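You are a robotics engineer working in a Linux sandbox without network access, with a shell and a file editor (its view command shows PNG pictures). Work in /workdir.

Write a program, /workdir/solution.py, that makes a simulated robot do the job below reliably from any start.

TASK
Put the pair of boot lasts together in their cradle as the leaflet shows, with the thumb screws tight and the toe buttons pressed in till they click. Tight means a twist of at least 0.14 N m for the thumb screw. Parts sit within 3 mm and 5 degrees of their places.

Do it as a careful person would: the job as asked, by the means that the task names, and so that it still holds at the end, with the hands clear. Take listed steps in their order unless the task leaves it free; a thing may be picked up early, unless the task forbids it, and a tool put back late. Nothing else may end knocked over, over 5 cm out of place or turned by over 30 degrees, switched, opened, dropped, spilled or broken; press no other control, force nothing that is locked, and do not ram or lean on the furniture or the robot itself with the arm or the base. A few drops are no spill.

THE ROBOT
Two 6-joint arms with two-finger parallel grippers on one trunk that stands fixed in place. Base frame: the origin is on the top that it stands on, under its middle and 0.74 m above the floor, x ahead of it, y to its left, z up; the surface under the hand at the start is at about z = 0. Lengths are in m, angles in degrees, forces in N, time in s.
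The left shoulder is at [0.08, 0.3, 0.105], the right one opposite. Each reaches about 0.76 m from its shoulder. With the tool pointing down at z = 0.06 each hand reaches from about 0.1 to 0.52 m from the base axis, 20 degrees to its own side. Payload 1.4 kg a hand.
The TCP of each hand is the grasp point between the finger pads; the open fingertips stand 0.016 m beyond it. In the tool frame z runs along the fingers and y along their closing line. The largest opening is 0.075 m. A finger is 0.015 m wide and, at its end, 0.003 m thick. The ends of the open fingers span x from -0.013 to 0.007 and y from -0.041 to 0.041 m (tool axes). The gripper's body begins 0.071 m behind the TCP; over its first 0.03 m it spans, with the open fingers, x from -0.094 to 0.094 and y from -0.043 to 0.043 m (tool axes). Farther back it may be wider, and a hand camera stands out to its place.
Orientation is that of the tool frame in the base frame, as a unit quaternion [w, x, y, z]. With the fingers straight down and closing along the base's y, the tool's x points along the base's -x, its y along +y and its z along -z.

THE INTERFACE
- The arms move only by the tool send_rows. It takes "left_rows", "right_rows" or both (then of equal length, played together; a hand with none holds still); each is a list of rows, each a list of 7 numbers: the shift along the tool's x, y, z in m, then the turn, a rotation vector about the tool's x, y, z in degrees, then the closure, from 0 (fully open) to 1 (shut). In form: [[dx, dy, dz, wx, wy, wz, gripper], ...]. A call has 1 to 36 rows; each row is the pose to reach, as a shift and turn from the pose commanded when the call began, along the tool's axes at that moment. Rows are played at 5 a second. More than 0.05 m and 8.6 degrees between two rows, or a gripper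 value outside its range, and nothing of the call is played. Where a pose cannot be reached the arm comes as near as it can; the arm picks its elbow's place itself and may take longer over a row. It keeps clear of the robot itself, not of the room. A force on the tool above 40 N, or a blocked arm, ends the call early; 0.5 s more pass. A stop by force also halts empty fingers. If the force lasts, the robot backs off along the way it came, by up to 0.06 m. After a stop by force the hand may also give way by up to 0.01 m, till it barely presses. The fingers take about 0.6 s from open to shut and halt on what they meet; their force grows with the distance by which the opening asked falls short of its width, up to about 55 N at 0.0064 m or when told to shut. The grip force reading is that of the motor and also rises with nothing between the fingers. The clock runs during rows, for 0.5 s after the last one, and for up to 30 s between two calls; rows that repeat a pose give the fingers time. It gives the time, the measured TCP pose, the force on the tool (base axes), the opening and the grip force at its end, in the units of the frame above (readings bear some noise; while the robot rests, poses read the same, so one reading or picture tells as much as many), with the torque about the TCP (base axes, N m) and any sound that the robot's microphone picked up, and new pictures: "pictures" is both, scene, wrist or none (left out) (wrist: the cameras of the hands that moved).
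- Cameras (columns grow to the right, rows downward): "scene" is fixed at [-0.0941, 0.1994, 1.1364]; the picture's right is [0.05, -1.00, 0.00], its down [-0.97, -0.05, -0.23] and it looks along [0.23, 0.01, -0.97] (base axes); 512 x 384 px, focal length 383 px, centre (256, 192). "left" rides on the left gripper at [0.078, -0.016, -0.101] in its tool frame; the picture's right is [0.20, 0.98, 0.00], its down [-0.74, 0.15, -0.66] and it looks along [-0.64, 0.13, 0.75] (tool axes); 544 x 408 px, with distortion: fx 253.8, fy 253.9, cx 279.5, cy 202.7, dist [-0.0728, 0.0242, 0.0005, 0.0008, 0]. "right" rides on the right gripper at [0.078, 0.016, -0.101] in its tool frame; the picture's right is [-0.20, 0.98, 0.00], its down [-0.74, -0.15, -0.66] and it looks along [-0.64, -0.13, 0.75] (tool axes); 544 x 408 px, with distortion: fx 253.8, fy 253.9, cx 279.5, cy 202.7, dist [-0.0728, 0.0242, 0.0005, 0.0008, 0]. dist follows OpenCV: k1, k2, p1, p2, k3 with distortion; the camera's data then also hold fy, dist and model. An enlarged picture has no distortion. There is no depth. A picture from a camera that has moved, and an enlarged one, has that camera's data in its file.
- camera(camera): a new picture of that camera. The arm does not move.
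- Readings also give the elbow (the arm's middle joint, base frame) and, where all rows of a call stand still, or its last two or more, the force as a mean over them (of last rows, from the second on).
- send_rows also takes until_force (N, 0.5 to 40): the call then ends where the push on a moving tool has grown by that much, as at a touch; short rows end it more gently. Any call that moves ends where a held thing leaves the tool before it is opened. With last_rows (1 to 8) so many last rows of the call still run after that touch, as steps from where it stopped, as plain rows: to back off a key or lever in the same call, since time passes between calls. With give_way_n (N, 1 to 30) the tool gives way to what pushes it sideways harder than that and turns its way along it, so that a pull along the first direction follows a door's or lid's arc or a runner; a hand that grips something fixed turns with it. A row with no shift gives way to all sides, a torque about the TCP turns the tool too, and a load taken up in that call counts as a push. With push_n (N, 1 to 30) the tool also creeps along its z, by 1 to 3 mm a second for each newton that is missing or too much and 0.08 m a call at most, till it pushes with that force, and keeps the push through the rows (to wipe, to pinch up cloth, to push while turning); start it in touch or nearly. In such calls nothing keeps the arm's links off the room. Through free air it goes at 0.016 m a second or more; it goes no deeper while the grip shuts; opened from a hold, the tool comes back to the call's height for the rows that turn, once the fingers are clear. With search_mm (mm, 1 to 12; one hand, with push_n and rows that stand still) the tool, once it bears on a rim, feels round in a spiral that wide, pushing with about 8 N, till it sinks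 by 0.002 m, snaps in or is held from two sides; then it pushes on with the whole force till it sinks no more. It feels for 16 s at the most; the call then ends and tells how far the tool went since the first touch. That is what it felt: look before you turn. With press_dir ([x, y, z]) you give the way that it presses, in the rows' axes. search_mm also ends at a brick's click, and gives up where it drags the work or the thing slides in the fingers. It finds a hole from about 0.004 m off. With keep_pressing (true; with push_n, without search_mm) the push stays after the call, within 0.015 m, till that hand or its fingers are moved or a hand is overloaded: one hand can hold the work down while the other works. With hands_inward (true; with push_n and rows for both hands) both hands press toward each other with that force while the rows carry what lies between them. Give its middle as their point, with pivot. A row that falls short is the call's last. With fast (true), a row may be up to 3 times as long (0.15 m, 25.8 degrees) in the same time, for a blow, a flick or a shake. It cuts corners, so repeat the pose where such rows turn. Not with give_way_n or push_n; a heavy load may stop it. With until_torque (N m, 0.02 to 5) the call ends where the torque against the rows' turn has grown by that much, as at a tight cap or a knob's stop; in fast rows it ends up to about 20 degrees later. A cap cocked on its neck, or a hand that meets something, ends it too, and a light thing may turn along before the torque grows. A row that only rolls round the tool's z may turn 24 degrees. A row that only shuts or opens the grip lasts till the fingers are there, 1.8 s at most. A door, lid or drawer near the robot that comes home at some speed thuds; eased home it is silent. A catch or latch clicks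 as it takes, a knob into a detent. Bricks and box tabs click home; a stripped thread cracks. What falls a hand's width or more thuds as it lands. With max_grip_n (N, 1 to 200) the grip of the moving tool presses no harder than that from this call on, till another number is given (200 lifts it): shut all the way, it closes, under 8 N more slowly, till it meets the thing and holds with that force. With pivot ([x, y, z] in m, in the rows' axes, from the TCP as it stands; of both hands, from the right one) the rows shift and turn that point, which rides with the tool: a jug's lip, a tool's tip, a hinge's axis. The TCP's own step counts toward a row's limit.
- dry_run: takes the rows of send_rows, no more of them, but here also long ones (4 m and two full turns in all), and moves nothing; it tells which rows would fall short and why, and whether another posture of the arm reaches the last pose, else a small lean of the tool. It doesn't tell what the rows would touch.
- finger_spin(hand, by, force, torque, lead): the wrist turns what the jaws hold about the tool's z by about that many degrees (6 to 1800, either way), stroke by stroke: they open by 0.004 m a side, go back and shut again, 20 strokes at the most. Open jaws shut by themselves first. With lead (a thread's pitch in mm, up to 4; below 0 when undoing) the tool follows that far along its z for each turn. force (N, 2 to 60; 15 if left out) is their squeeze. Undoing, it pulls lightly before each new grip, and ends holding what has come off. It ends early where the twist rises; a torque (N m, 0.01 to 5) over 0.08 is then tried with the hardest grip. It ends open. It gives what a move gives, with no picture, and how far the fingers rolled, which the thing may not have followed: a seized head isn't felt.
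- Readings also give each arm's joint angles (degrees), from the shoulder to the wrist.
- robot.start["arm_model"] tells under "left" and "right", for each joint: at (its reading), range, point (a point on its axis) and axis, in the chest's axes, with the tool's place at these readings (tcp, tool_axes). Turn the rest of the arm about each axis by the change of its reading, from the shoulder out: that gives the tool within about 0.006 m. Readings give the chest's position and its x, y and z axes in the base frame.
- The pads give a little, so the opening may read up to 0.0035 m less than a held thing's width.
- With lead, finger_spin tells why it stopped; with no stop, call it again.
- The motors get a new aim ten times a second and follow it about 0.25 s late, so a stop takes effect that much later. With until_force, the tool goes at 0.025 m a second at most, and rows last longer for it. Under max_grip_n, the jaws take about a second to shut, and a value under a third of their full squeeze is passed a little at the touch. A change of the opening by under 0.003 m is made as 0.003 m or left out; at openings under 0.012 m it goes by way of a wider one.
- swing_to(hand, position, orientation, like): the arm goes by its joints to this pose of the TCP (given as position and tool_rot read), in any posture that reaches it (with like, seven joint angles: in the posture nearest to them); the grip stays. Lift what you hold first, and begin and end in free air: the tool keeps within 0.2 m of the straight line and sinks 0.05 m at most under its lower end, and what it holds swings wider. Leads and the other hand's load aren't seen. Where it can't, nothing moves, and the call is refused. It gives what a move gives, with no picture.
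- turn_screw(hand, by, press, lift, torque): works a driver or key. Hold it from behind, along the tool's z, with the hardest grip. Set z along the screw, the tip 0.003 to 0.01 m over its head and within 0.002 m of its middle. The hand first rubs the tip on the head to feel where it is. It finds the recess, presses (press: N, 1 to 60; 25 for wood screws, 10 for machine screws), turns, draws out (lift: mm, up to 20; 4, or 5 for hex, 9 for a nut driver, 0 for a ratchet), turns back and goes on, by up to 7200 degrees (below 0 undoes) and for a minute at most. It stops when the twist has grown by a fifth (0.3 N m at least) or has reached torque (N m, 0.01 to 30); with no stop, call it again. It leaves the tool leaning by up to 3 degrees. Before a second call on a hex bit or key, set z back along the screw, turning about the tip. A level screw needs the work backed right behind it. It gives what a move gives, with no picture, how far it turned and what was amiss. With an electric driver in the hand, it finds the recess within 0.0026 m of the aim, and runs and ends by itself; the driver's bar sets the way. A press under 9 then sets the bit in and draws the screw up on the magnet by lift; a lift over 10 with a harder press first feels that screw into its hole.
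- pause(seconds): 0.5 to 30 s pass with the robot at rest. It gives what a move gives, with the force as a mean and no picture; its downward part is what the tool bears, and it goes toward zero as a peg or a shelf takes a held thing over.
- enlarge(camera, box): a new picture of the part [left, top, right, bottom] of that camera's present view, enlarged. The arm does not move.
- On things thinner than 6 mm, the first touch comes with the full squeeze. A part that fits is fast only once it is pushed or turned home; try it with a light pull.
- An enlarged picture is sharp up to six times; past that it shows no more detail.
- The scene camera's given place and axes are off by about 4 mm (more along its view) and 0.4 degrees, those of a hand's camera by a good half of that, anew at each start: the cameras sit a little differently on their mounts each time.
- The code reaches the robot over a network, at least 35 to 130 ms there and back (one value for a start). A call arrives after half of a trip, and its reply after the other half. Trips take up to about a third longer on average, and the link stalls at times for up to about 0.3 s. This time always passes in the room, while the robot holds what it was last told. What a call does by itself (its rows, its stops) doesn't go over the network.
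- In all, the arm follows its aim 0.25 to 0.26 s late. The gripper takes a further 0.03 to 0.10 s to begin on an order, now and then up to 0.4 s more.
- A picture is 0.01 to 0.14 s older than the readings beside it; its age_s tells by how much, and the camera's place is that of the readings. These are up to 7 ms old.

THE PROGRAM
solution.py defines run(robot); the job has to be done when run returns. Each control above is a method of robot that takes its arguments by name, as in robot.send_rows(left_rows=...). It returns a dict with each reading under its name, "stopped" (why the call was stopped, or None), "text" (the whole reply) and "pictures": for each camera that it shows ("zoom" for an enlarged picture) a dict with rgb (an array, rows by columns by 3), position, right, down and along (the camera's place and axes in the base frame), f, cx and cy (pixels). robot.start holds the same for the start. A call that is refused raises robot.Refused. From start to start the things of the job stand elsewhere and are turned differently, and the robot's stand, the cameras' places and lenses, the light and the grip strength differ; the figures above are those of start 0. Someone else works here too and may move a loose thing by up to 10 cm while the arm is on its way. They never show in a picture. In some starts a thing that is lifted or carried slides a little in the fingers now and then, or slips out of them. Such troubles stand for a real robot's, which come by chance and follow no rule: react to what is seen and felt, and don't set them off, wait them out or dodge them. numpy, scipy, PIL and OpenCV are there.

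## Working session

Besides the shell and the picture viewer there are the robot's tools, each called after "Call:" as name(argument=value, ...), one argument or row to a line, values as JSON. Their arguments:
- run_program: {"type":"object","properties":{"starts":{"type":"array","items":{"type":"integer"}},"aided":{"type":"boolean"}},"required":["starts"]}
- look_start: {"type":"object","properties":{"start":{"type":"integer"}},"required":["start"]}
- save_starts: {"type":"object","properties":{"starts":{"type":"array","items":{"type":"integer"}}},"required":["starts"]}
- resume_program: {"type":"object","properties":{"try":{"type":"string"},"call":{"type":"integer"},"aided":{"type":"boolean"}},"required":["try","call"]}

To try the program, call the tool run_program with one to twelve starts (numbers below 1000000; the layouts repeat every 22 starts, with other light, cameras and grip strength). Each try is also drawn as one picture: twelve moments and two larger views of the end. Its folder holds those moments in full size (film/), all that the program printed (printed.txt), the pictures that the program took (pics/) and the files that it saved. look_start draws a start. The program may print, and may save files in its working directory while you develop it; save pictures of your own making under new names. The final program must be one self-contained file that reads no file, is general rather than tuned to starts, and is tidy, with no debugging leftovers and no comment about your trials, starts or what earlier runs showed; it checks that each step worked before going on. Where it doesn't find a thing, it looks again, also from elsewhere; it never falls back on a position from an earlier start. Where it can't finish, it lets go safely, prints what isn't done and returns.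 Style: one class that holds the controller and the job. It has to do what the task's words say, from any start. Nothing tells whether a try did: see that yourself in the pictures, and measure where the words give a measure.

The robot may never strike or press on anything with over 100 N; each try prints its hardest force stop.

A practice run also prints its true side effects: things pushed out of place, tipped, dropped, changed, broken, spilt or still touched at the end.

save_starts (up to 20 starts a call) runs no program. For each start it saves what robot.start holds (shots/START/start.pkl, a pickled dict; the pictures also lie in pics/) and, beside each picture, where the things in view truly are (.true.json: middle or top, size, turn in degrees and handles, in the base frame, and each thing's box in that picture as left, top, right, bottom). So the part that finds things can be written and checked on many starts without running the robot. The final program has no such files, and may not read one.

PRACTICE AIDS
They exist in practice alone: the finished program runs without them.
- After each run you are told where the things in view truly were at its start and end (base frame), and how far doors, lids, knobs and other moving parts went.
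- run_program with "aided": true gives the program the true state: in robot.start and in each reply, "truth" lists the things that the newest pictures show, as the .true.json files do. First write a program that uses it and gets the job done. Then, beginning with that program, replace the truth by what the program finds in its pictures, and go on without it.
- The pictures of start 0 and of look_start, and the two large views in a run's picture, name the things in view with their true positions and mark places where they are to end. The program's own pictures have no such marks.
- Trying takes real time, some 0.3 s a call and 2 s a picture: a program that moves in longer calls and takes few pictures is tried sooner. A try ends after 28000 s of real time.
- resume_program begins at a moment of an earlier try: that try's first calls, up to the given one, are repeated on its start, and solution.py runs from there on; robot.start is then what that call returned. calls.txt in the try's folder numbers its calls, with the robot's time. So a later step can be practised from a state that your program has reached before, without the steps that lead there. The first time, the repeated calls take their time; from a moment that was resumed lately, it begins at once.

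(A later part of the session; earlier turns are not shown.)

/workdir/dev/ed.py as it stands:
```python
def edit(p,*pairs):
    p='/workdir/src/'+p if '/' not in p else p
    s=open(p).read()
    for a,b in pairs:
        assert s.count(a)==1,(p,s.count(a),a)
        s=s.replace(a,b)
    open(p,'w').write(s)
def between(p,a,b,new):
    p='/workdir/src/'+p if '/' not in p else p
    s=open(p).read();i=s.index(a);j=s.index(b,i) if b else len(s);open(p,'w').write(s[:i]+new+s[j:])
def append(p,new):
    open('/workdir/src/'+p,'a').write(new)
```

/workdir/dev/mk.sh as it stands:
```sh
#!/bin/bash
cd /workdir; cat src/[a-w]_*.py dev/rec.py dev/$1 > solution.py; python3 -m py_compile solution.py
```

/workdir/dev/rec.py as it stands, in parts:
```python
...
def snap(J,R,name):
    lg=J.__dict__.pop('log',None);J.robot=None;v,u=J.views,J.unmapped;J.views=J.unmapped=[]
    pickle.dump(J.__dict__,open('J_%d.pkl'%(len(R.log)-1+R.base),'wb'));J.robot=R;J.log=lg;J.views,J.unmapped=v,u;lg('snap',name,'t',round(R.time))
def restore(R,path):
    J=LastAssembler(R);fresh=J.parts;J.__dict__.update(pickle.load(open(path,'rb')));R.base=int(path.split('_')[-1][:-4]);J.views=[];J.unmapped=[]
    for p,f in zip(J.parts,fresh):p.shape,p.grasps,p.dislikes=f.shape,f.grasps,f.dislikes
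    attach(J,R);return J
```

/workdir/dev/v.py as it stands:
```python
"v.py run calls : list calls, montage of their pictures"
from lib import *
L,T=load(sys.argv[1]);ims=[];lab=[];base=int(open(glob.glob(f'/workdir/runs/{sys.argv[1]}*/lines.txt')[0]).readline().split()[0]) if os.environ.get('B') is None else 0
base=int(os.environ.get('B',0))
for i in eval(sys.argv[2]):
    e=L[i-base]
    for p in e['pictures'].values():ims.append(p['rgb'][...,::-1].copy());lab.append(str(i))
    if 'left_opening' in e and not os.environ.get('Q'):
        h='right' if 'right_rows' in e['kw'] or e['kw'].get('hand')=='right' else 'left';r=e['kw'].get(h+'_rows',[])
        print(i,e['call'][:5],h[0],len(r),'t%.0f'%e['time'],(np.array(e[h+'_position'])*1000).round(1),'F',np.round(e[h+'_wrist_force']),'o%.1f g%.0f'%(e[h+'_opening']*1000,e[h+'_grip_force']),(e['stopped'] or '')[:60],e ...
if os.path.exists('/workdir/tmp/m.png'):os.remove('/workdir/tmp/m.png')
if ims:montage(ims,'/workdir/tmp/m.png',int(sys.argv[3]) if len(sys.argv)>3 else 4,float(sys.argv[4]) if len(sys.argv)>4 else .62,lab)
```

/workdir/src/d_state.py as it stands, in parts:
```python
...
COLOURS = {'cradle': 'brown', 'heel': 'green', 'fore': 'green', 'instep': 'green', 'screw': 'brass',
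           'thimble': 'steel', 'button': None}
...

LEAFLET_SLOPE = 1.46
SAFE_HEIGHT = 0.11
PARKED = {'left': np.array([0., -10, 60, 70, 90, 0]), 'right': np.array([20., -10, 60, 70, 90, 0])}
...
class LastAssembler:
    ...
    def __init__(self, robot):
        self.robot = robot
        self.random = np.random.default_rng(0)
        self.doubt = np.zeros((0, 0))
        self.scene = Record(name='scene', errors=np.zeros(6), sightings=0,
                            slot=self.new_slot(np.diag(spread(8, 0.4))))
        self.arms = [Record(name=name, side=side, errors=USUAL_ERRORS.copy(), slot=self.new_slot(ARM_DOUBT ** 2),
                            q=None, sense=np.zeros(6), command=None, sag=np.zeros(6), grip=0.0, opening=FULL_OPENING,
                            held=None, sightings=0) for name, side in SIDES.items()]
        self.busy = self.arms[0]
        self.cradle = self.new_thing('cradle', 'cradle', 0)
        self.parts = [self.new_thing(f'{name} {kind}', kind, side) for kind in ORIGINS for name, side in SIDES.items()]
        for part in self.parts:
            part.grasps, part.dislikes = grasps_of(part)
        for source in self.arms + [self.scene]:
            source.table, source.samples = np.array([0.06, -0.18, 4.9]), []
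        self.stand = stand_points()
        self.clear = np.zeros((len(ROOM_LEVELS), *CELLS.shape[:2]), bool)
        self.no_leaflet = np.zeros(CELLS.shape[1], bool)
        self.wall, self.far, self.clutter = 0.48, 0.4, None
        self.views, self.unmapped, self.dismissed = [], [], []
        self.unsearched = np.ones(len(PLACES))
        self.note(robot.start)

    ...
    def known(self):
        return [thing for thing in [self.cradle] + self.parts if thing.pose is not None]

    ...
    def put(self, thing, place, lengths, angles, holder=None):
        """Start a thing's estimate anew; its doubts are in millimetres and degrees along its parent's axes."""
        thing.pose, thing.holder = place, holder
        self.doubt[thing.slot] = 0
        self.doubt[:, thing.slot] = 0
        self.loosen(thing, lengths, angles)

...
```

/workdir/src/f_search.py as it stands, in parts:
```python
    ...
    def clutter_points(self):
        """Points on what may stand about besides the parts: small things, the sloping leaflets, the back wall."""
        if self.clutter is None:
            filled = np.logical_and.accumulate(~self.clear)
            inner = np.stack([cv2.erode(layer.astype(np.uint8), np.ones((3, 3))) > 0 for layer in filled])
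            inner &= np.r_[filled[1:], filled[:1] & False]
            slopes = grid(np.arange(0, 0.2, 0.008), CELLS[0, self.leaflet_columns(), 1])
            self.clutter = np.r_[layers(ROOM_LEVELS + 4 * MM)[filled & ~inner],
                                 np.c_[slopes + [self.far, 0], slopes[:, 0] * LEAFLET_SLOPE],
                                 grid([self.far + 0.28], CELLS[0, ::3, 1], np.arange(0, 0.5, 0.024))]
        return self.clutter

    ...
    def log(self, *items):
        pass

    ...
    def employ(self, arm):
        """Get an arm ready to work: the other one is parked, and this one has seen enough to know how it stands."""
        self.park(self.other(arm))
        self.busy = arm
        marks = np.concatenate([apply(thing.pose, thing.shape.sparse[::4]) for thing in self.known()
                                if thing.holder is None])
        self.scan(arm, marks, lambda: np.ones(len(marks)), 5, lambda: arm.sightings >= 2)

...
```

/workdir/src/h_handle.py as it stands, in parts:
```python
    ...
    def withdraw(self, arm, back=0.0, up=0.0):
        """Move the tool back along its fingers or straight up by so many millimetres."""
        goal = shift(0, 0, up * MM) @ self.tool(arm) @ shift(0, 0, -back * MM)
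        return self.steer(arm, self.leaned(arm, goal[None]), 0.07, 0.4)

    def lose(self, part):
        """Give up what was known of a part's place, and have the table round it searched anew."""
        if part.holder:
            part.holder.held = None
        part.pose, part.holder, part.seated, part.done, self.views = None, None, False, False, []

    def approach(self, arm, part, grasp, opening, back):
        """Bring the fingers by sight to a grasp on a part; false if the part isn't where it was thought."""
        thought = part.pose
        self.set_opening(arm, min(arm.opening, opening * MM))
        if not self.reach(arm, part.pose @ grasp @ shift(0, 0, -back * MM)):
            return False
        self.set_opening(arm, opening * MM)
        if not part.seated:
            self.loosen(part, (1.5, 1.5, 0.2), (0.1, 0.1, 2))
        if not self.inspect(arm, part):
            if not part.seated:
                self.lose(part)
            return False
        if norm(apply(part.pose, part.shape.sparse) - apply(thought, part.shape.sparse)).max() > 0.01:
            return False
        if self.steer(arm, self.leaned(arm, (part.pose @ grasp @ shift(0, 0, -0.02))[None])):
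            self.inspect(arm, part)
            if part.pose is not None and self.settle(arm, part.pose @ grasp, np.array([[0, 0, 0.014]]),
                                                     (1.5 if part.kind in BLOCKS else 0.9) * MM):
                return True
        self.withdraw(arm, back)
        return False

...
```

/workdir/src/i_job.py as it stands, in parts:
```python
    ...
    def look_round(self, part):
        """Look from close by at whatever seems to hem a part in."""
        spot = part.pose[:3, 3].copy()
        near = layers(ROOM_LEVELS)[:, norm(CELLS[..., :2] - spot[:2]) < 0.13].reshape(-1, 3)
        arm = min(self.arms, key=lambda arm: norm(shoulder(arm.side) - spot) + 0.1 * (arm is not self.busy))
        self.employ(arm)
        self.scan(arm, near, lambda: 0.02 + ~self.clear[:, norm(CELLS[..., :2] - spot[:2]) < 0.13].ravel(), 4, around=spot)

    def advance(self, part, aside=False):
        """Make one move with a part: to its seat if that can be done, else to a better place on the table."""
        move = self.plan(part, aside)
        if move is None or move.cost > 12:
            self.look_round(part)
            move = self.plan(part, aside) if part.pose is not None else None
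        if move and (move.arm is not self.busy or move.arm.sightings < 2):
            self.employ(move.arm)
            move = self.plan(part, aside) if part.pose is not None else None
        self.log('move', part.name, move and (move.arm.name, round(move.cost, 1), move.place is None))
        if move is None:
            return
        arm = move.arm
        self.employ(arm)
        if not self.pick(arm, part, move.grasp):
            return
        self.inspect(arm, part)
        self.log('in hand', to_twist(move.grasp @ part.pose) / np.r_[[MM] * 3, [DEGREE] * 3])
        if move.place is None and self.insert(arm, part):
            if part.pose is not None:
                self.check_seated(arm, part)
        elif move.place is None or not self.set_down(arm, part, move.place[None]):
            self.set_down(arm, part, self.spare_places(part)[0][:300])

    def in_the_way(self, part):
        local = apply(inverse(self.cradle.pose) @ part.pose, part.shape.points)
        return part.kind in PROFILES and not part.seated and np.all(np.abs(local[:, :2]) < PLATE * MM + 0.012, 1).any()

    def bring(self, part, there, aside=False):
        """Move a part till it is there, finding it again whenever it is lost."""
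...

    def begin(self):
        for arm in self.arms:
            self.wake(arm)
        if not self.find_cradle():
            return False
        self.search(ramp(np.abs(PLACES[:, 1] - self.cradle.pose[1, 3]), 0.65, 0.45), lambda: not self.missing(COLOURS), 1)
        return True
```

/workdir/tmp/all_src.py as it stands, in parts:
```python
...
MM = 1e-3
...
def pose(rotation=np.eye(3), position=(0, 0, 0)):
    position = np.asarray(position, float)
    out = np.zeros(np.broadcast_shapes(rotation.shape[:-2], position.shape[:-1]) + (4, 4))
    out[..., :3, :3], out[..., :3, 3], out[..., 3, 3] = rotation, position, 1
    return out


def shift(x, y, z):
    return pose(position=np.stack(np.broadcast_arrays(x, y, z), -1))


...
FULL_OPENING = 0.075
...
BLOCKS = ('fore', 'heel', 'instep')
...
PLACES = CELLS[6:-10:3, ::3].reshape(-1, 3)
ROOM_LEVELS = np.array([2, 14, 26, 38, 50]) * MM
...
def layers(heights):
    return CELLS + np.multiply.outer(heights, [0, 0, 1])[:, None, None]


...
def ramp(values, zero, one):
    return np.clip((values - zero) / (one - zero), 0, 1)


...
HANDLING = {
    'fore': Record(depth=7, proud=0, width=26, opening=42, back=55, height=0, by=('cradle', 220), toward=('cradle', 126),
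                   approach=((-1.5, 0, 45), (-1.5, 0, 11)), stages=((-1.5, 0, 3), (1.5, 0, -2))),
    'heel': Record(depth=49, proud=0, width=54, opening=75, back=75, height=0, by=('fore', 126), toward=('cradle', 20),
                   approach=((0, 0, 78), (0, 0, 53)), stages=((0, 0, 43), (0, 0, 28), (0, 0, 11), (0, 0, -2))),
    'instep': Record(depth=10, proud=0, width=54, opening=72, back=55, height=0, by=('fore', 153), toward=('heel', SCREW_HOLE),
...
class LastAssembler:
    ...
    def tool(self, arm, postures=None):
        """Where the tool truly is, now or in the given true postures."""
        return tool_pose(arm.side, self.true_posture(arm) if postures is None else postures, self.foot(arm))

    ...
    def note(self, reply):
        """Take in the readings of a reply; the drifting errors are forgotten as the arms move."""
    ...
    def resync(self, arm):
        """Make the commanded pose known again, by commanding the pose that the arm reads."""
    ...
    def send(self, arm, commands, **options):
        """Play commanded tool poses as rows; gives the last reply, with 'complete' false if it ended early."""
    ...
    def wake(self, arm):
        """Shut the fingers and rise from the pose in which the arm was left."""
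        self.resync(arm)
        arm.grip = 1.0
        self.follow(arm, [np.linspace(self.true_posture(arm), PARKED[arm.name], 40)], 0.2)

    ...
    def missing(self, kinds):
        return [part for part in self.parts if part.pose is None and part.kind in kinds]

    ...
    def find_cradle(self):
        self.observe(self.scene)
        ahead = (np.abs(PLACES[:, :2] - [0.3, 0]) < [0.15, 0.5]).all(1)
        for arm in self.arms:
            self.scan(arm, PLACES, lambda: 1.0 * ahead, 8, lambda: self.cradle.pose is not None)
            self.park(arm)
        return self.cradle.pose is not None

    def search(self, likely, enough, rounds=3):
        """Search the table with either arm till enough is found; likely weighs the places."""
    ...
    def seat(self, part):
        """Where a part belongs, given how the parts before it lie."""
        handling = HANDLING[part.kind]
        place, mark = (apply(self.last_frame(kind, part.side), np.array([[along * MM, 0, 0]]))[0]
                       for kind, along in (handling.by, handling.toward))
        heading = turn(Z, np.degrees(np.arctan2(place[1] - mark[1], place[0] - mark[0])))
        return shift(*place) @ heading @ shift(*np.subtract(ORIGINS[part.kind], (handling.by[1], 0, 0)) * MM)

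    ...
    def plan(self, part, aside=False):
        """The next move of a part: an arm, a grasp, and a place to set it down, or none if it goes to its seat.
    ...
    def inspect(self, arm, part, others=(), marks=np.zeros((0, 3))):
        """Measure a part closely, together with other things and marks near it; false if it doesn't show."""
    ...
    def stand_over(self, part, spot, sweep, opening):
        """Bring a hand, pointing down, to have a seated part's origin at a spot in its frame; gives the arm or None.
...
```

View /workdir/tmp/map.png

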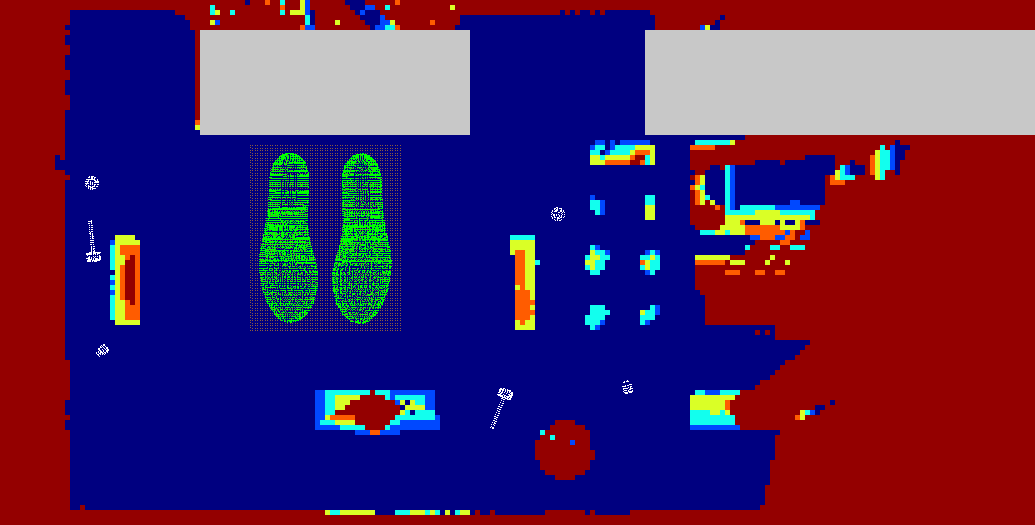

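```bash
cd /workdir/dev; cat > e7.py <<'EOF'
from ed import *
edit('f_search.py',("self.clutter = np.r_[layers(ROOM_LEVELS + 4 * MM)[filled & ~inner],","self.clutter = np.r_[layers(ROOM_LEVELS + 4 * MM - self.daring)[filled & ~inner],"))
edit('d_state.py',("self.wall, self.far, self.clutter = 0.48, 0.4, None","self.wall, self.far, self.clutter, self.daring = 0.48, 0.4, None, 0.0"))
between('i_job.py','    def advance(','        self.log(\'move\'','''    def next_move(self, part, aside):
        """Plan a move. If none is good, look closer, and then allow for the map making small things too tall."""
        move = self.plan(part, aside)
        if move is None or move.cost > 12:
            self.look_round(part)
            for self.daring in (0.0, 0.012, 0.026):
                self.clutter = None
                move = self.plan(part, aside) if part.pose is not None else None
                if move:
                    break
        return move

    def advance(self, part, aside=False):
        """Make one move with a part: to its seat if that can be done, else to a better place on the table."""
        self.clutter, self.daring = None, 0.0
        move = self.next_move(part, aside)
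        if move and (move.arm is not self.busy or move.arm.sightings < 2):
            self.employ(move.arm)
            move = self.plan(part, aside) if part.pose is not None else None
''')
EOF
python3 e7.py
cat > x4.py <<'EOF'
def go(R):
    J=restore(R,'/workdir/runs/016_start6/J_313.pkl')
    for p in J.parts[6:8]:
        ok=J.bring(p,lambda:p.seated);print(p.name,ok,round(R.time));snap(J,R,p.name)
        if not ok:break
EOF
./mk.sh x4.py; export OMP_NUM_THREADS=1 OPENBLAS_NUM_THREADS=1; (python3 t7.py 'range(0,20)' > ../tmp/t7.txt 2>&1 &)
```

```text
(no output)
```

Call:
resume_program(
  try="016_start6",
  call=313,
)

```text
start 6: the program ran to its end; ended at 622 s after 77 calls; force stops 0; side effects: none; picture: runs/017_start6/film.png
truly, at the start (base frame, m): left forepart middle [0.213, 0.202, 0.031], turned 168.0 degrees; left heel part middle [0.417, 0.186, 0.049], turned -177.0 degrees; left instep block middle [0.474, 0.083, 0.024], turned -170.0 degrees; steel thimble middle [0.372, 0.009, 0.021], turned -143.0 degrees; right forepart middle [0.206, 0.569, 0.031], turned -28.0 degrees; right heel part middle [0.406, 0.566, 0.049], turned -176.0 degrees; right instep block middle [0.467, 0.672, 0.024], turned 150.0 degrees; steel thimble middle [0.422, 0.752, 0.021], turned 13.0 degrees; thumb screw middle [0.063, 0.102, 0.008], turned -160.0 degrees; thumb screw middle [0.33, 0.751, 0.007], turned 67.0 degrees; blue mould frame middle [0.418, -0.35, 0.016], turned -90.0 degrees; brass size insert middle [0.385, -0.135, 0.008], turned -90.0 degrees; leaflet middle [0.597, -0.35, 0.133], turned -90.0 degrees; leaflet middle [0.597, 0.38, 0.133], turned -90.0 degrees; thumb nut middle [0.468, -0.118, 0.027], turned 90.0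 degrees; black tread block middle [0.301, -0.135, 0.01], turned -97.0 degrees
truly, at the end (base frame, m): left forepart middle [0.277, 0.322, 0.036], turned 180.0 degrees; left heel part middle [0.401, 0.318, 0.054], turned -179.0 degrees; left instep block middle [0.34, 0.32, 0.079], turned -179.0 degrees; steel thimble middle [0.372, 0.009, 0.021], turned -143.0 degrees; right forepart middle [0.278, 0.439, 0.036], turned 180.0 degrees; right heel part middle [0.402, 0.442, 0.054], turned 180.0 degrees; right instep block middle [0.341, 0.441, 0.079], turned 180.0 degrees; thumb screw middle [0.37, 0.439, 0.087], turned 141.0 degrees; red toe button middle [0.097, -0.102, 0.007], turned -75.0 degrees; thumb screw middle [0.368, 0.322, 0.087], turned -89.0 degrees; leaflet middle [0.597, 0.38, 0.133], turned -90.0 degrees; thumb nut middle [0.468, -0.118, 0.027], turned 90.0 degrees; brass size insert middle [0.385, -0.135, 0.008], turned -90.0 degrees; black tread block middle [0.301, -0.135, 0.01], turned -97.0 degrees; guide pin middle [0.468, -0.058, 0.027], turned 90.0 degrees; black tread block middle [0.215, -0.136, 0.01], turned -56.0 degrees
left screw True 573
right screw True 621
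```

```bash
cd /workdir; cat runs/017_start6/lines.txt | grep -v '~' | head -90; ls runs/017_start6; cd dev; B=313 Q=1 python3 v.py 017_start6 'range(326,350)' 4 .6
```

```text
322 move left screw (left 2.9 True)
333 closed left screw 0.0205 [-0.0005 -0.0004 -0.0007 -0.0014 0.0020 -0.0018]
336 in hand [-1.18 0.13 -0.15 -0.05 0.25 -0.10]
339 aim left screw True 14.7
344 aim left screw True 0.6
346 aim left screw True 0.6
347 stage (0 0 47) [0.3 -0.5 45.8 0.1 0.2 -104.9]
348 stage (0 0 36) [0.3 -0.1 35.8 0.2 -0.1 -104.8]
349 stage (0 0 24) [-0.7 0.1 23.2 0.3 -0.6 -104.8]
354 seated? left screw [-0.9 0.7 4.0 -0.1 0.1 -0.0]
354 snap left screw t 573
354 move right screw (left 3.2 True)
363 closed right screw 0.0205 [0.0003 0.0002 0.0003 0.0020 0.0030 -0.0023]
366 in hand [-0.25 -0.13 0.07 -0.15 0.22 -0.13]
370 aim right screw True 12.9
374 aim right screw True 1.1
379 aim right screw True 1.2
383 stage (0 0 47) [-0.5 -1.3 46.5 -0.1 -0.1 135.0]
384 stage (0 0 36) [-0.6 -0.7 36.7 0.0 -0.1 135.0]
385 stage (0 0 24) [-0.0 -0.2 23.7 -0.0 -0.2 134.9]
390 seated? right screw [-1.2 -0.7 4.4 0.2 -0.2 -0.0]
390 snap right screw t 621
J_354.pkl
J_390.pkl
calls.txt
film
film.png
lines.txt
log.pkl
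pics
printed.txt
solution.py
```

View /workdir/tmp/m.png

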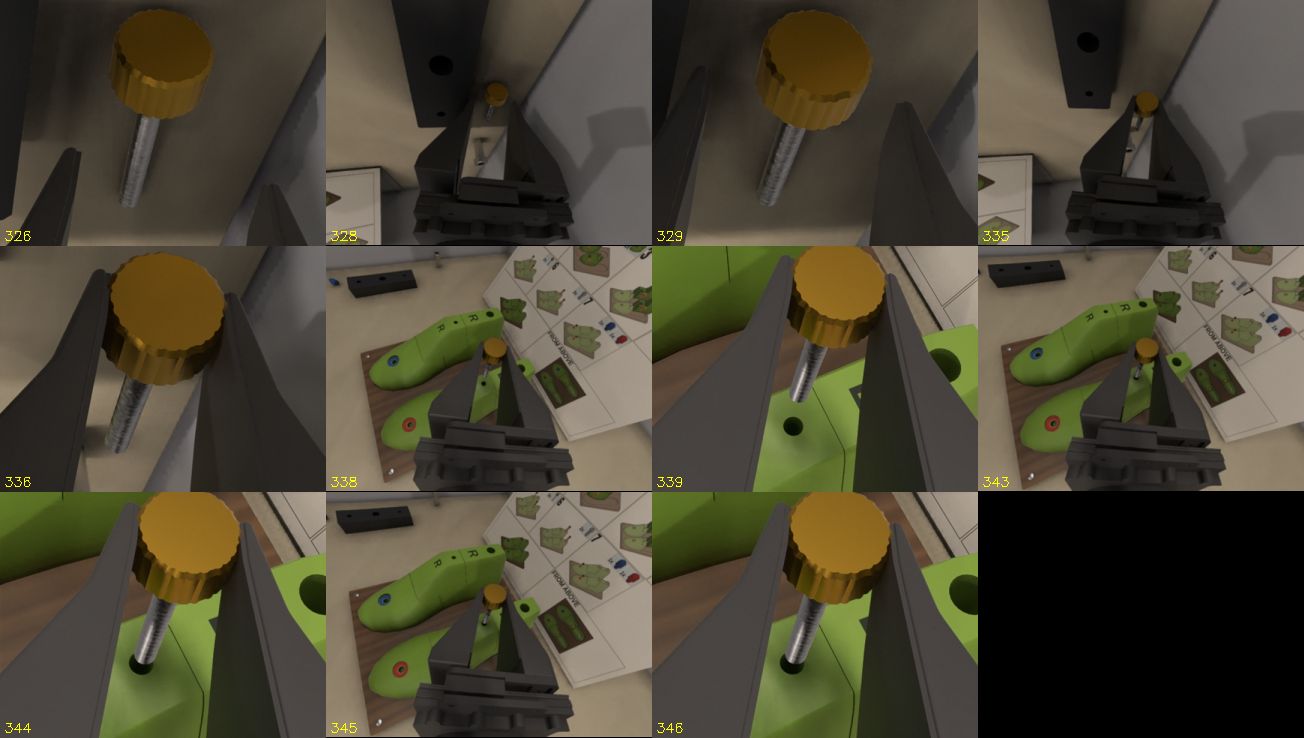

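```bash
cd /workdir/dev; cat > x4.py <<'EOF'
def go(R):
    J=restore(R,'/workdir/runs/017_start6/J_390.pkl')
    p=J.parts[7]
    arm=J.stand_over(p,(0,0,11),np.arange(-60,61,30),30)
    snap(J,R,'over');print(arm and arm.name,J.tool(arm)[:3,3],arm.q)
    for by,kw in ((90,{}),(360,{}),(1800,dict(torque=0.2)),(720,dict(torque=0.2))):
        r=J.note(R.finger_spin(hand=arm.name,by=by,force=15,lead=1.0,**kw))
        print(r['text'] if by==90 else [l for l in r['text'].split('\n') if not l.startswith(('left_','right_','chest'))]);print({k:v for k,v in r.items() if not k.startswith(('left_','right_','chest','text'))})
        print(J.tool(arm)[:3,3],arm.q,arm.opening,r['left_wrist_torque'],r['left_wrist_force'])
        J.inspect(arm,p);print(p.pose[:3,3])
EOF
./mk.sh x4.py
```

```text
(no output)
```

Call:
resume_program(
  try="017_start6",
  call=390,
)

```text
start 6: the program crashed; ended at 631 s after 4 calls; force stops 0; side effects: none; picture: runs/018_start6/film.png
truly, at the start (base frame, m): left forepart middle [0.213, 0.202, 0.031], turned 168.0 degrees; left heel part middle [0.417, 0.186, 0.049], turned -177.0 degrees; left instep block middle [0.474, 0.083, 0.024], turned -170.0 degrees; steel thimble middle [0.372, 0.009, 0.021], turned -143.0 degrees; right forepart middle [0.206, 0.569, 0.031], turned -28.0 degrees; right heel part middle [0.406, 0.566, 0.049], turned -176.0 degrees; right instep block middle [0.467, 0.672, 0.024], turned 150.0 degrees; steel thimble middle [0.422, 0.752, 0.021], turned 13.0 degrees; thumb screw middle [0.063, 0.102, 0.008], turned -160.0 degrees; thumb screw middle [0.33, 0.751, 0.007], turned 67.0 degrees; blue mould frame middle [0.418, -0.35, 0.016], turned -90.0 degrees; brass size insert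 middle [0.385, -0.135, 0.008], turned -90.0 degrees; leaflet middle [0.597, -0.35, 0.133], turned -90.0 degrees; leaflet middle [0.597, 0.38, 0.133], turned -90.0 degrees; thumb nut middle [0.468, -0.118, 0.027], turned 90.0 degrees; black tread block middle [0.301, -0.135, 0.01], turned -97.0 degrees
truly, at the end (base frame, m): left forepart middle [0.277, 0.322, 0.036], turned 180.0 degrees; left heel part middle [0.401, 0.318, 0.054], turned -179.0 degrees; left instep block middle [0.34, 0.32, 0.079], turned -179.0 degrees; steel thimble middle [0.372, 0.009, 0.021], turned -143.0 degrees; right forepart middle [0.278, 0.439, 0.036], turned 180.0 degrees; right heel part middle [0.402, 0.442, 0.054], turned 180.0 degrees; right instep block middle [0.341, 0.44, 0.079], turned 179.0 degrees; steel thimble middle [0.422, 0.752, 0.021], turned 13.0 degrees; red toe button middle [0.097, -0.102, 0.007], turned -75.0 degrees; thumb screw middle [0.368, 0.322, 0.087], turned -90.0 degrees; leaflet middle [0.597, 0.38, 0.133], turned -90.0 degrees; thumb nut middle [0.468, -0.118, 0.027], turned 90.0 degrees; brass size insert middle [0.385, -0.135, 0.008], turned -90.0 degrees; black tread block middle [0.301, -0.135, 0.01], turned -97.0 degrees; guide pin middle [0.468, -0.058, 0.027], turned 90.0 degrees; black tread block middle [0.215, -0.136, 0.01], turned -56.0 degrees
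Traceback (most recent call last):
  File "solution.py", line 1999, in run
    try: go(R)
         ~~^^^
  File "solution.py", line 2021, in go
    snap(J,R,'over');print(arm and arm.name,J.tool(arm)[:3,3],arm.q)
                                            ~~~~~~^^^^^
  File "solution.py", line 885, in tool
    return tool_pose(arm.side, self.true_posture(arm) if postures is None else postures, self.foot(arm))
                     ^^^^^^^^
AttributeError: 'NoneType' object has no attribute 'side'
```

```bash
cd /workdir; cat runs/018_start6/lines.txt; cat tmp/t7.txt; cd dev;  B=390 python3 v.py 018_start6 'range(391,395)' 2 1
```

```text
390 over right screw left 1.18 [-19.3 22.6 77.7 80.1 90.1 -39.3]
392 ~ 0.85 [-0.09 -0.74 0.91 -0.72 0.33 0.68] [1.23 -0.47 -0.38] [46.7 3.0 -40.5 14.3 68.2 -113.7]
394 snap over t 630
0 ls:l5.0/1> rt:l1.6/-7> lf:l2.0/-23 rf:l0.3/0 lh:l0.4/-15 rh:l0.4/-15 li:l5.1/-30 ri:l3.8/0 ls:l1.5/-15 right screw NONE lt:l0.9/-23 rt:l0.8/-23 56
1 lf:l7.8/0 rf:l1.5/-23 lh:l0.4/-15 rh:l0.7/-23 li:l1.0/-15 ri:l1.3/-23 ls:l0.2/-18 rs:l4.5/-32> rs:l1.5/-15 lt:l0.9/-23 rt:l1.1/-23 rb:l3.7/30 18
2 rt:l1.8/-23> lf:l3.0/-30 rf:l0.5/-15 lh:l0.8/-23 rh:l0.4/-15 li:r2.5/-30 ri:l1.8/-15 ls:l1.6/-14 rs:l2.3/-14 lt:l1.0/-23 rt:l0.9/-23 lb:l3.4/-45 rb:l3.8/-45 46
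3 rt:r2.7/-45> lf:r3.4/-30 rf:l0.9/0 lh:l0.5/-15 rh:l0.3/-7 li:l0.8/-15 ri:l5.0/-30 ls:l1.8/-14 rs:l3.7/1> rs:l1.3/-15 lt:l1.1/-15 rt:l0.8/-23 lb:l34.0/-23> lb:r4.8/30 54
4 left screw NONE lf:r3.0/0> lf:l1.0/-7 rf:l9.3/0> rf:l0.2/0 lh:l0.4/-15 rh:l0.4/-15 li:l1.2/-23 ri:l3.9/-7 ls:l4.3/7> ls:l1.6/-15 rs:l3.7/-9> rs:l1.4/-15 lt:l0.9/-23 rt:l0.9/-23 lb:l3.5/-45 right button NONE 48
5 ls:l5.5/-17> rt:l1.8/-15> lb:l7.2/-8> lf:l1.9/-23 rf:l2.1/15 lh:l0.4/-15 rh:l0.4/-15 li:l0.7/-15 ri:l0.8/-7 ls:l2.0/-15 rs:l1.5/-14 lt:l0.9/-23 rt:l0.8/-23 lb:r4.5/30 50
6 lf:l0.4/-7 rf:l0.3/-7 lh:l0.4/-15 rh:l0.5/-15 li:l0.8/-7 ri:l4.1/-15 ls:l3.6/9> ls:l1.4/-15 right screw NONE lt:l0.9/-23 rt:l1.2/-53 20
7 rs:r6.4/-24> lb:r34.1/-8> lf:r3.0/-30 rf:l1.0/-7 lh:l0.7/-15 rh:l0.4/-15 li:r1.7/-15 ri:l1.4/-7 ls:l1.5/-14 rs:l1.4/-15 lt:l1.0/-30 right thimble NONE lb:r4.8/30 50
8 ls:l5.3/3> lt:l1.7/23> rb:l7.7/0> lf:l0.3/0 rf:l4.7/-23> rf:l0.3/0 lh:l0.4/-15 rh:l0.4/-15 li:l1.2/-23 ri:l1.2/-23 ls:l1.5/-15 lt:l0.9/-23 rt:l2.9/-53 lb:r9.0/8> lb:r3.4/30 rb:l4.6/-38 71
9 rs:l6.3/13> lt:l1.9/-15> lb:l34.6/-23> lf:r1.0/-7 rf:l10.0/0> rf:l0.3/-7 lh:r1.4/-23 rh:l1.2/-15 li:r1.5/-7 ri:l1.5/-15 ls:r2.4/-6 rs:l2.3/-15 lt:l1.0/-38 rt:l0.9/-30 lb:l33.6/0> lb:l3.8/30 rb:l3.7/30 83
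10 ls:l6.3/-16> lf:l0.3/0 rf:l0.2/0 lh:l0.4/-15 rh:l0.4/-15 li:l1.1/-23 ri:l1.0/-15 ls:l1.7/-15 right screw NONE lt:l0.9/-23 rt:l1.1/-45 lb:l9.3/15> lb:l3.5/-45 rb:l34.3/0> rb:l5.8/-30 29
11 lt:l1.6/-15> rb:l7.2/0> lf:l3.0/-30 rf:l1.5/-23 lh:l0.4/-15 rh:l0.4/-15 li:l1.2/-23 ri:l0.7/-15 ls:l1.6/-14 rs:l4.6/-9> rs:l1.3/-15 lt:l0.9/-23 rt:l0.9/-23 left button NONE rb:l3.8/-45 61
391 send_ l 3 t624 [321.8 464.9 151.3] F [0. 0. 1.] o30.4 g0  
392 send_ l 28 t630 [372.5 438.7 163.7] F [-2.  0. -0.] o30.4 g0  
```

View /workdir/tmp/m.png

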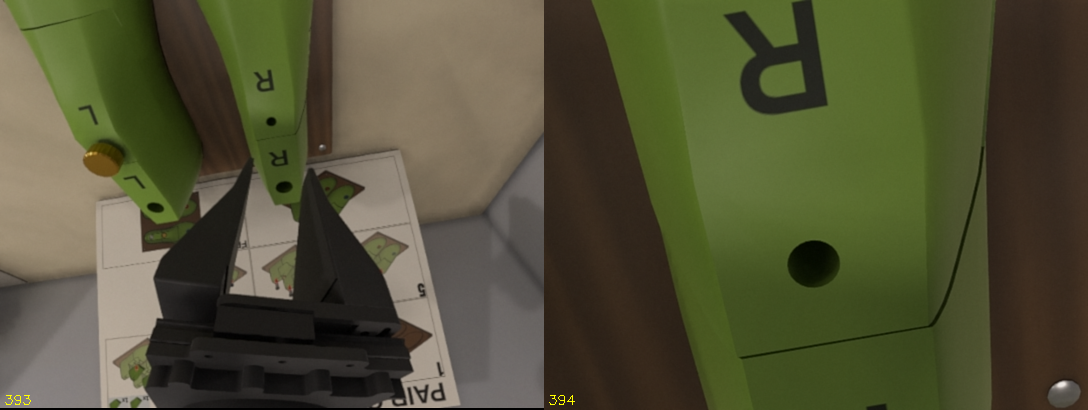

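View /workdir/runs/018_start6/film.png

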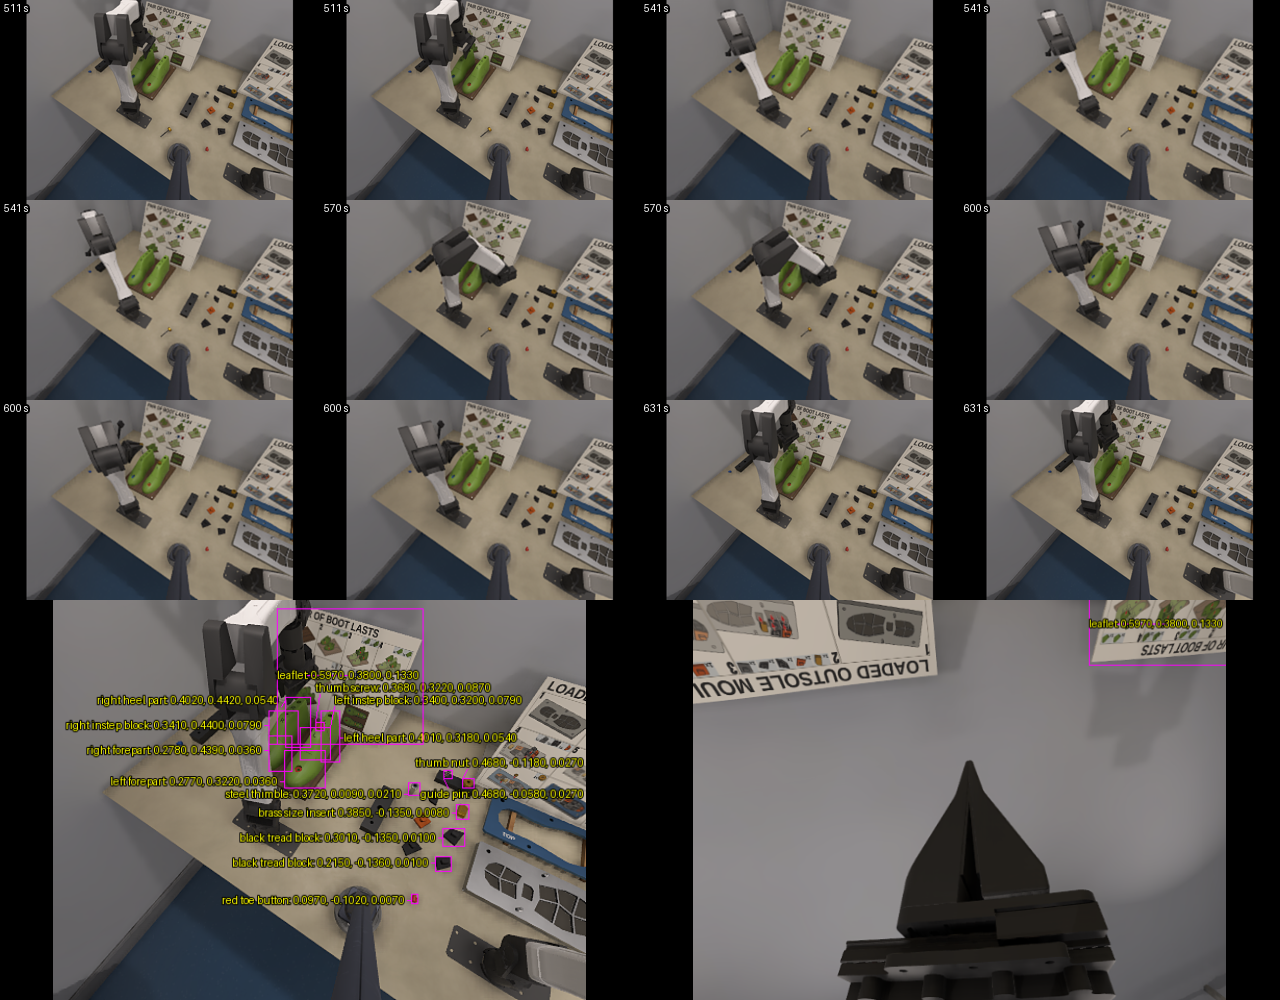

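```bash
cd /workdir; head -5 runs/018_start6/calls.txt | cut -c1-200; sed -n '345,394p' runs/018_start6/calls.txt | cut -c1-150; echo; sed -n '345,352p;385,390p' runs/017_start6/calls.txt | cut -c1-150
```

```text
1 1.7 s swing_to
2 4.6 s send_rows
3 5.4 s swing_to
4 8.2 s send_rows
5 8.3 s camera
345 563.5 s camera
346 563.9 s enlarge
347 565.7 s send_rows
348 567.3 s send_rows
349 569.0 s send_rows
350 570.0 s send_rows
351 571.2 s send_rows
352 573.0 s send_rows
353 573.1 s camera
354 573.6 s enlarge
355 579.1 s send_rows
356 579.2 s camera
357 579.4 s enlarge
358 581.3 s send_rows
359 581.4 s camera
360 581.6 s enlarge
361 583.4 s send_rows
362 584.6 s send_rows
363 586.0 s send_rows
364 587.9 s send_rows
365 588.0 s camera
366 588.2 s enlarge
367 597.9 s send_rows
368 600.5 s send_rows
369 600.6 s camera
370 601.0 s enlarge
371 602.7 s send_rows
372 603.8 s send_rows
373 603.9 s camera
374 604.3 s enlarge
375 605.5 s send_rows
376 606.5 s send_rows
377 607.6 s send_rows
378 607.7 s camera
379 608.1 s enlarge
380 609.3 s send_rows
381 610.5 s send_rows
382 611.5 s send_rows
383 613.2 s send_rows
384 614.8 s send_rows
385 616.5 s send_rows
386 617.5 s send_rows
387 618.9 s send_rows
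388 620.8 s send_rows
389 620.9 s camera
390 621.3 s enlarge
391 623.8 s send_rows
392 630.5 s send_rows
393 630.6 s camera
394 631.0 s enlarge

345 563.5 s camera
346 563.9 s enlarge
347 565.7 s send_rows
348 567.3 s send_rows
349 569.0 s send_rows
350 570.0 s send_rows
351 571.2 s send_rows
352 573.0 s send_rows
385 616.6 s send_rows
386 617.6 s send_rows
387 619.0 s send_rows
388 620.9 s send_rows
389 621.0 s camera
390 621.4 s enlarge
```

```bash
cd /workdir/dev; sed -i 's/p=J.parts\[7\]/p=J.parts[6]/' x4.py; ./mk.sh x4.py
```

```text
(no output)
```

Call:
resume_program(
  try="017_start6",
  call=390,
)

```text
start 6: the program ran to its end; ended at 822 s after 22 calls; force stops 0; side effects: none; picture: runs/019_start6/film.png
truly, at the start (base frame, m): left forepart middle [0.213, 0.202, 0.031], turned 168.0 degrees; left heel part middle [0.417, 0.186, 0.049], turned -177.0 degrees; left instep block middle [0.474, 0.083, 0.024], turned -170.0 degrees; steel thimble middle [0.372, 0.009, 0.021], turned -143.0 degrees; right forepart middle [0.206, 0.569, 0.031], turned -28.0 degrees; right heel part middle [0.406, 0.566, 0.049], turned -176.0 degrees; right instep block middle [0.467, 0.672, 0.024], turned 150.0 degrees; steel thimble middle [0.422, 0.752, 0.021], turned 13.0 degrees; thumb screw middle [0.063, 0.102, 0.008], turned -160.0 degrees; thumb screw middle [0.33, 0.751, 0.007], turned 67.0 degrees; blue mould frame middle [0.418, -0.35, 0.016], turned -90.0 degrees; brass size insert middle [0.385, -0.135, 0.008], turned -90.0 degrees; leaflet middle [0.597, -0.35, 0.133], turned -90.0 degrees; leaflet middle [0.597, 0.38, 0.133], turned -90.0 degrees; thumb nut middle [0.468, -0.118, 0.027], turned 90.0 degrees; black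 tread block middle [0.301, -0.135, 0.01], turned -97.0 degrees
truly, at the end (base frame, m): left forepart middle [0.277, 0.321, 0.036], turned 180.0 degrees; left heel part middle [0.401, 0.318, 0.054], turned -179.0 degrees; left instep block middle [0.34, 0.319, 0.079], turned -179.0 degrees; steel thimble middle [0.372, 0.009, 0.021], turned -143.0 degrees; right forepart middle [0.278, 0.439, 0.036], turned 180.0 degrees; right heel part middle [0.402, 0.442, 0.054], turned 180.0 degrees; right instep block middle [0.341, 0.44, 0.079], turned 179.0 degrees; steel thimble middle [0.422, 0.752, 0.021], turned 13.0 degrees; thumb screw middle [0.309, 0.595, 0.008], turned 166.0 degrees; red toe button middle [0.097, -0.102, 0.007], turned -75.0 degrees; thumb screw middle [0.368, 0.321, 0.082], turned -111.0 degrees; leaflet middle [0.597, 0.38, 0.133], turned -90.0 degrees; black tread block middle [0.386, -0.051, 0.01], turned -101.0 degrees; orange tread block middle [0.3, -0.05, 0.01], turned -43.0 degrees; guide pin middle [0.468, -0.058, 0.027], turned 90.0 degrees; thumb nut middle [0.468, -0.118, 0.027], turned 90.0 degrees
left [0.37  0.323 0.124] [-4.4 18.3 83.7 77.9 91.1  6.1]
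time: 644.3
left_position: [0.3689, 0.3212, 0.1233]
left_tool_rot: [-0.004, 0.635, 0.772, 0.007]
left_wrist_force: [0.3, 0.5, 0.9]
left_mean force: [0.82, -0.19, 0.43]
left_wrist_torque: [0.02, 0.0, 0.03]
left_opening: 0.0327
left_grip_force: 0.1
left_joint angles: [4.4, 9.9, 0.0, 94.3, 75.7, 90.8, -74.5]
left_elbow: [0.1248, 0.295, 0.3651]
right_position: [0.3458, -0.1952, 0.4137]
right_tool_rot: [0.496, -0.179, 0.847, 0.072]
right_wrist_force: [0.7, -0.1, 0.3]
right_mean force: [0.09, -0.16, -0.13]
right_wrist_torque: [0.03, 0.01, 0.02]
right_opening: 0.0
right_grip_force: 43.4
right_joint angles: [21.0, -10.2, 0.0, 59.0, 71.1, 90.7, -3.3]
right_elbow: [0.035, -0.3101, 0.3649]
chest position: [-0.0, 0.0, 0.1051]
chest axes: [[1.0, 0.0, 0.0], [0.0, 1.0, 0.0], [0.0, 0.0, 1.0]]
head pan, tilt: [31.3, 60.0]
fingers rolled: 90.0
strokes: 2
{'stopped': None, 'time': 644.3, 'head pan, tilt': [31.3, 60.0], 'fingers rolled': 90.0, 'strokes': 2, 'pictures': {}}
[0.368 0.322 0.124] [  4.4   9.9  94.3  75.7  90.8 -74.5] 0.0327 [0.02, 0.0, 0.03] [0.3, 0.5, 0.9]
[0.368 0.323 0.113]
['time: 685.2', 'head pan, tilt: [31.3, 60.0]', 'fingers rolled: 360.0', 'strokes: 3']
{'stopped': None, 'time': 685.2, 'head pan, tilt': [31.3, 60.0], 'fingers rolled': 360.0, 'strokes': 3, 'pictures': {}}
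[0.368 0.323 0.122] [  3.7  10.3  94.3  75.8  90.4 -74.4] 0.0746 [-0.01, 0.02, -0.01] [0.3, -0.3, -0.1]
[0.368 0.323 0.113]
['time: 749.4', 'head pan, tilt: [31.3, 60.0]', 'fingers rolled: 560.0', 'strokes: 4']
{'stopped': None, 'time': 749.4, 'head pan, tilt': [31.3, 60.0], 'fingers rolled': 560.0, 'strokes': 4, 'pictures': {}}
[0.367 0.324 0.12 ] [  4.    6.7  98.6  74.7  90.3 -92.7] 0.0746 [0.0, 0.02, -0.04] [0.7, -0.2, 0.0]
[0.368 0.323 0.112]
STOP 20  the twist at the wrist rose to the torque asked for []
['time: 821.1', 'head pan, tilt: [31.3, 60.0]', 'fingers rolled: 478.0', 'strokes: 6', 'stopped: the twist at the wrist rose to the torque asked for']
{'stopped': 'the twist at the wrist rose to the torque asked for', 'time': 821.1, 'head pan, tilt': [31.3, 60.0], 'fingers rolled': 478.0, 'strokes': 6, 'pictures': {}}
[0.367 0.322 0.121] [-5.8 17.2 85.9 76.8 90.6 14.9] 0.0535 [-0.02, 0.03, 0.01] [-0.3, -0.6, 1.1]
[0.368 0.323 0.112]
```

```bash
cd /workdir/dev; cat > e7.py <<'EOF'
from ed import *
append('h_handle.py','''
    def stands_proud(self, arm, part):
        """By how many millimetres a seated turned part is seen to stand above its final place; NaN if it is gone."""
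        self.put(part, self.seat(part) @ shift(0, 0, HANDLING[part.kind].proud / 2 * MM), (0.7, 0.7, 2), 1.5)
        below = [thing for thing in self.known() if thing.seated and thing.side == part.side and thing.kind in BLOCKS]
        if not self.inspect(arm, part, below):
            return np.nan
        self.log('proud', part.name, (part.pose[:3, 3] - self.seat(part)[:3, 3]) / MM)
        return (part.pose[2, 3] - self.seat(part)[2, 3]) / MM

    def tighten(self, screw):
        """Spin a screw down by its head; true if the twist has risen and the head is seen to be down."""
        arm = self.stand_over(screw, (0, 0, 11), np.arange(-60, 61, 30), 30)
        if arm is None:
            return False
        for _ in range(5):
            reply = self.note(self.robot.finger_spin(hand=arm.name, by=1800, force=15, torque=TWIST, lead=PITCH))
            self.log('spin', reply.get('fingers rolled'), reply.get('strokes'), reply['stopped'], self.tool(arm)[:3, 3] / MM)
            if reply['stopped']:
                break
        arm.grip = 1 - min(1, arm.opening / FULL_OPENING)
        self.resync(arm)
        self.withdraw(arm, 20)
        return self.stands_proud(arm, screw) < 2 and 'torque' in (reply['stopped'] or '')

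    def press(self, button):
        """Press a button with the shut fingertips; true if it clicks."""
        arm = self.stand_over(button, (1.5, 0, 25), [0], 0)
        if arm is None:
            return False
        reply = self.send(arm, np.stack([arm.command] * 15), push_n=PUSH)
        self.log('press', reply['text'].split('head pan')[-1], self.tool(arm)[:3, 3] / MM, reply['left_wrist_force'])
        self.resync(arm)
        self.withdraw(arm, 25)
        self.stands_proud(arm, button)
        return 'click' in reply['text']
''')
edit('d_state.py',("LEAFLET_SLOPE = 1.46\n","TWIST, PITCH, PUSH = 0.25, 1.0, 22\nLEAFLET_SLOPE = 1.46\n"))
between('i_job.py','    def begin(self):',None,'''    def complete(self, part):
        """Seat a part, after clearing the cradle for it, and fasten it if it is a screw or a button."""
        for _ in range(4):
            for other in self.known()[1:] if part.kind in BLOCKS else []:
                if self.in_the_way(other):
                    self.bring(other, lambda: not self.in_the_way(other), aside=True)
            if not self.bring(part, lambda: part.seated):
                return False
            part.done = {'screw': self.tighten, 'button': self.press}.get(part.kind, bool)(part)
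            if part.done:
                return True
        return False

    def begin(self):
        for arm in self.arms:
            self.wake(arm)
        if not self.find_cradle():
            return False
        self.search(ramp(np.abs(PLACES[:, 1] - self.cradle.pose[1, 3]), 0.65, 0.45), lambda: not self.missing(COLOURS), 1)
        return True
''')
edit('h_handle.py',("""            if not part.seated:
                self.lose(part)
            return False
""","""            self.lose(part)
            return False
"""))
EOF
python3 e7.py
cat > x4.py <<'EOF'
def go(R):
    J=restore(R,'/workdir/runs/017_start6/J_390.pkl')
    for p in [J.parts[i] for i in (10,8,11,9,6)]:
        ok=J.complete(p);print(p.name,ok,round(R.time));snap(J,R,p.name)
    arm=J.stand_over(p,(0,0,11),np.arange(-60,61,30),30)
    for t in (.25,.4,.6,.9,1.5):
        r=J.note(R.finger_spin(hand=arm.name,by=360,force=15,lead=1.0,torque=t))
        print(t,r['text'].split('head pan')[-1].split('\n')[1:])
EOF
./mk.sh x4.py
```

```text
(no output)
```

Call:
resume_program(
  try="017_start6",
  call=390,
)

```text
start 6: the program crashed; ended at 1679 s after 523 calls; force stops 0; side effects: none; picture: runs/020_start6/film.png
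truly, at the start (base frame, m): left forepart middle [0.213, 0.202, 0.031], turned 168.0 degrees; left heel part middle [0.417, 0.186, 0.049], turned -177.0 degrees; left instep block middle [0.474, 0.083, 0.024], turned -170.0 degrees; steel thimble middle [0.372, 0.009, 0.021], turned -143.0 degrees; right forepart middle [0.206, 0.569, 0.031], turned -28.0 degrees; right heel part middle [0.406, 0.566, 0.049], turned -176.0 degrees; right instep block middle [0.467, 0.672, 0.024], turned 150.0 degrees; steel thimble middle [0.422, 0.752, 0.021], turned 13.0 degrees; thumb screw middle [0.063, 0.102, 0.008], turned -160.0 degrees; thumb screw middle [0.33, 0.751, 0.007], turned 67.0 degrees; blue mould frame middle [0.418, -0.35, 0.016], turned -90.0 degrees; brass size insert middle [0.385, -0.135, 0.008], turned -90.0 degrees; leaflet middle [0.597, -0.35, 0.133], turned -90.0 degrees; leaflet middle [0.597, 0.38, 0.133], turned -90.0 degrees; thumb nut middle [0.468, -0.118, 0.027], turned 90.0 degrees; black tread block middle [0.301, -0.135, 0.01], turned -97.0 degrees
truly, at the end (base frame, m): left forepart middle [0.277, 0.323, 0.036], turned 180.0 degrees; left heel part middle [0.401, 0.318, 0.054], turned 180.0 degrees; left instep block middle [0.34, 0.32, 0.079], turned -180.0 degrees; steel thimble middle [0.432, 0.322, 0.09], turned -68.0 degrees; right forepart middle [0.278, 0.439, 0.036], turned 180.0 degrees; right heel part middle [0.402, 0.442, 0.054], turned 180.0 degrees; right instep block middle [0.341, 0.44, 0.079], turned 179.0 degrees; steel thimble middle [0.434, 0.438, 0.09], turned -70.0 degrees; red toe button middle [0.249, 0.322, 0.042], turned -37.0 degrees; thumb screw middle [0.368, 0.322, 0.082], turned -107.0 degrees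; leaflet middle [0.597, 0.38, 0.133], turned -90.0 degrees; black tread block middle [0.386, -0.051, 0.01], turned -101.0 degrees; orange tread block middle [0.3, -0.05, 0.01], turned -43.0 degrees; guide pin middle [0.468, -0.058, 0.027], turned 90.0 degrees; thumb nut middle [0.468, -0.118, 0.027], turned 90.0 degrees; brass size insert middle [0.385, -0.135, 0.008], turned -90.0 degrees
STOP 71  None ["right hand out of reach, approached as far as the arm can: row 7 (row 7: the arm would meet the robot's body; short by 0.01 m and 3.0 degrees)"]
left button False 1240
left thimble True 1357
right button False 1444
right thimble True 1478
STOP 519  the twist at the wrist rose to the torque asked for []
left screw True 1679
Traceback (most recent call last):
  File "solution.py", line 2048, in run
    try: go(R)
         ~~^^^
  File "solution.py", line 2072, in go
    r=J.note(R.finger_spin(hand=arm.name,by=360,force=15,lead=1.0,torque=t))
                                ^^^^^^^^
AttributeError: 'NoneType' object has no attribute 'name'
```

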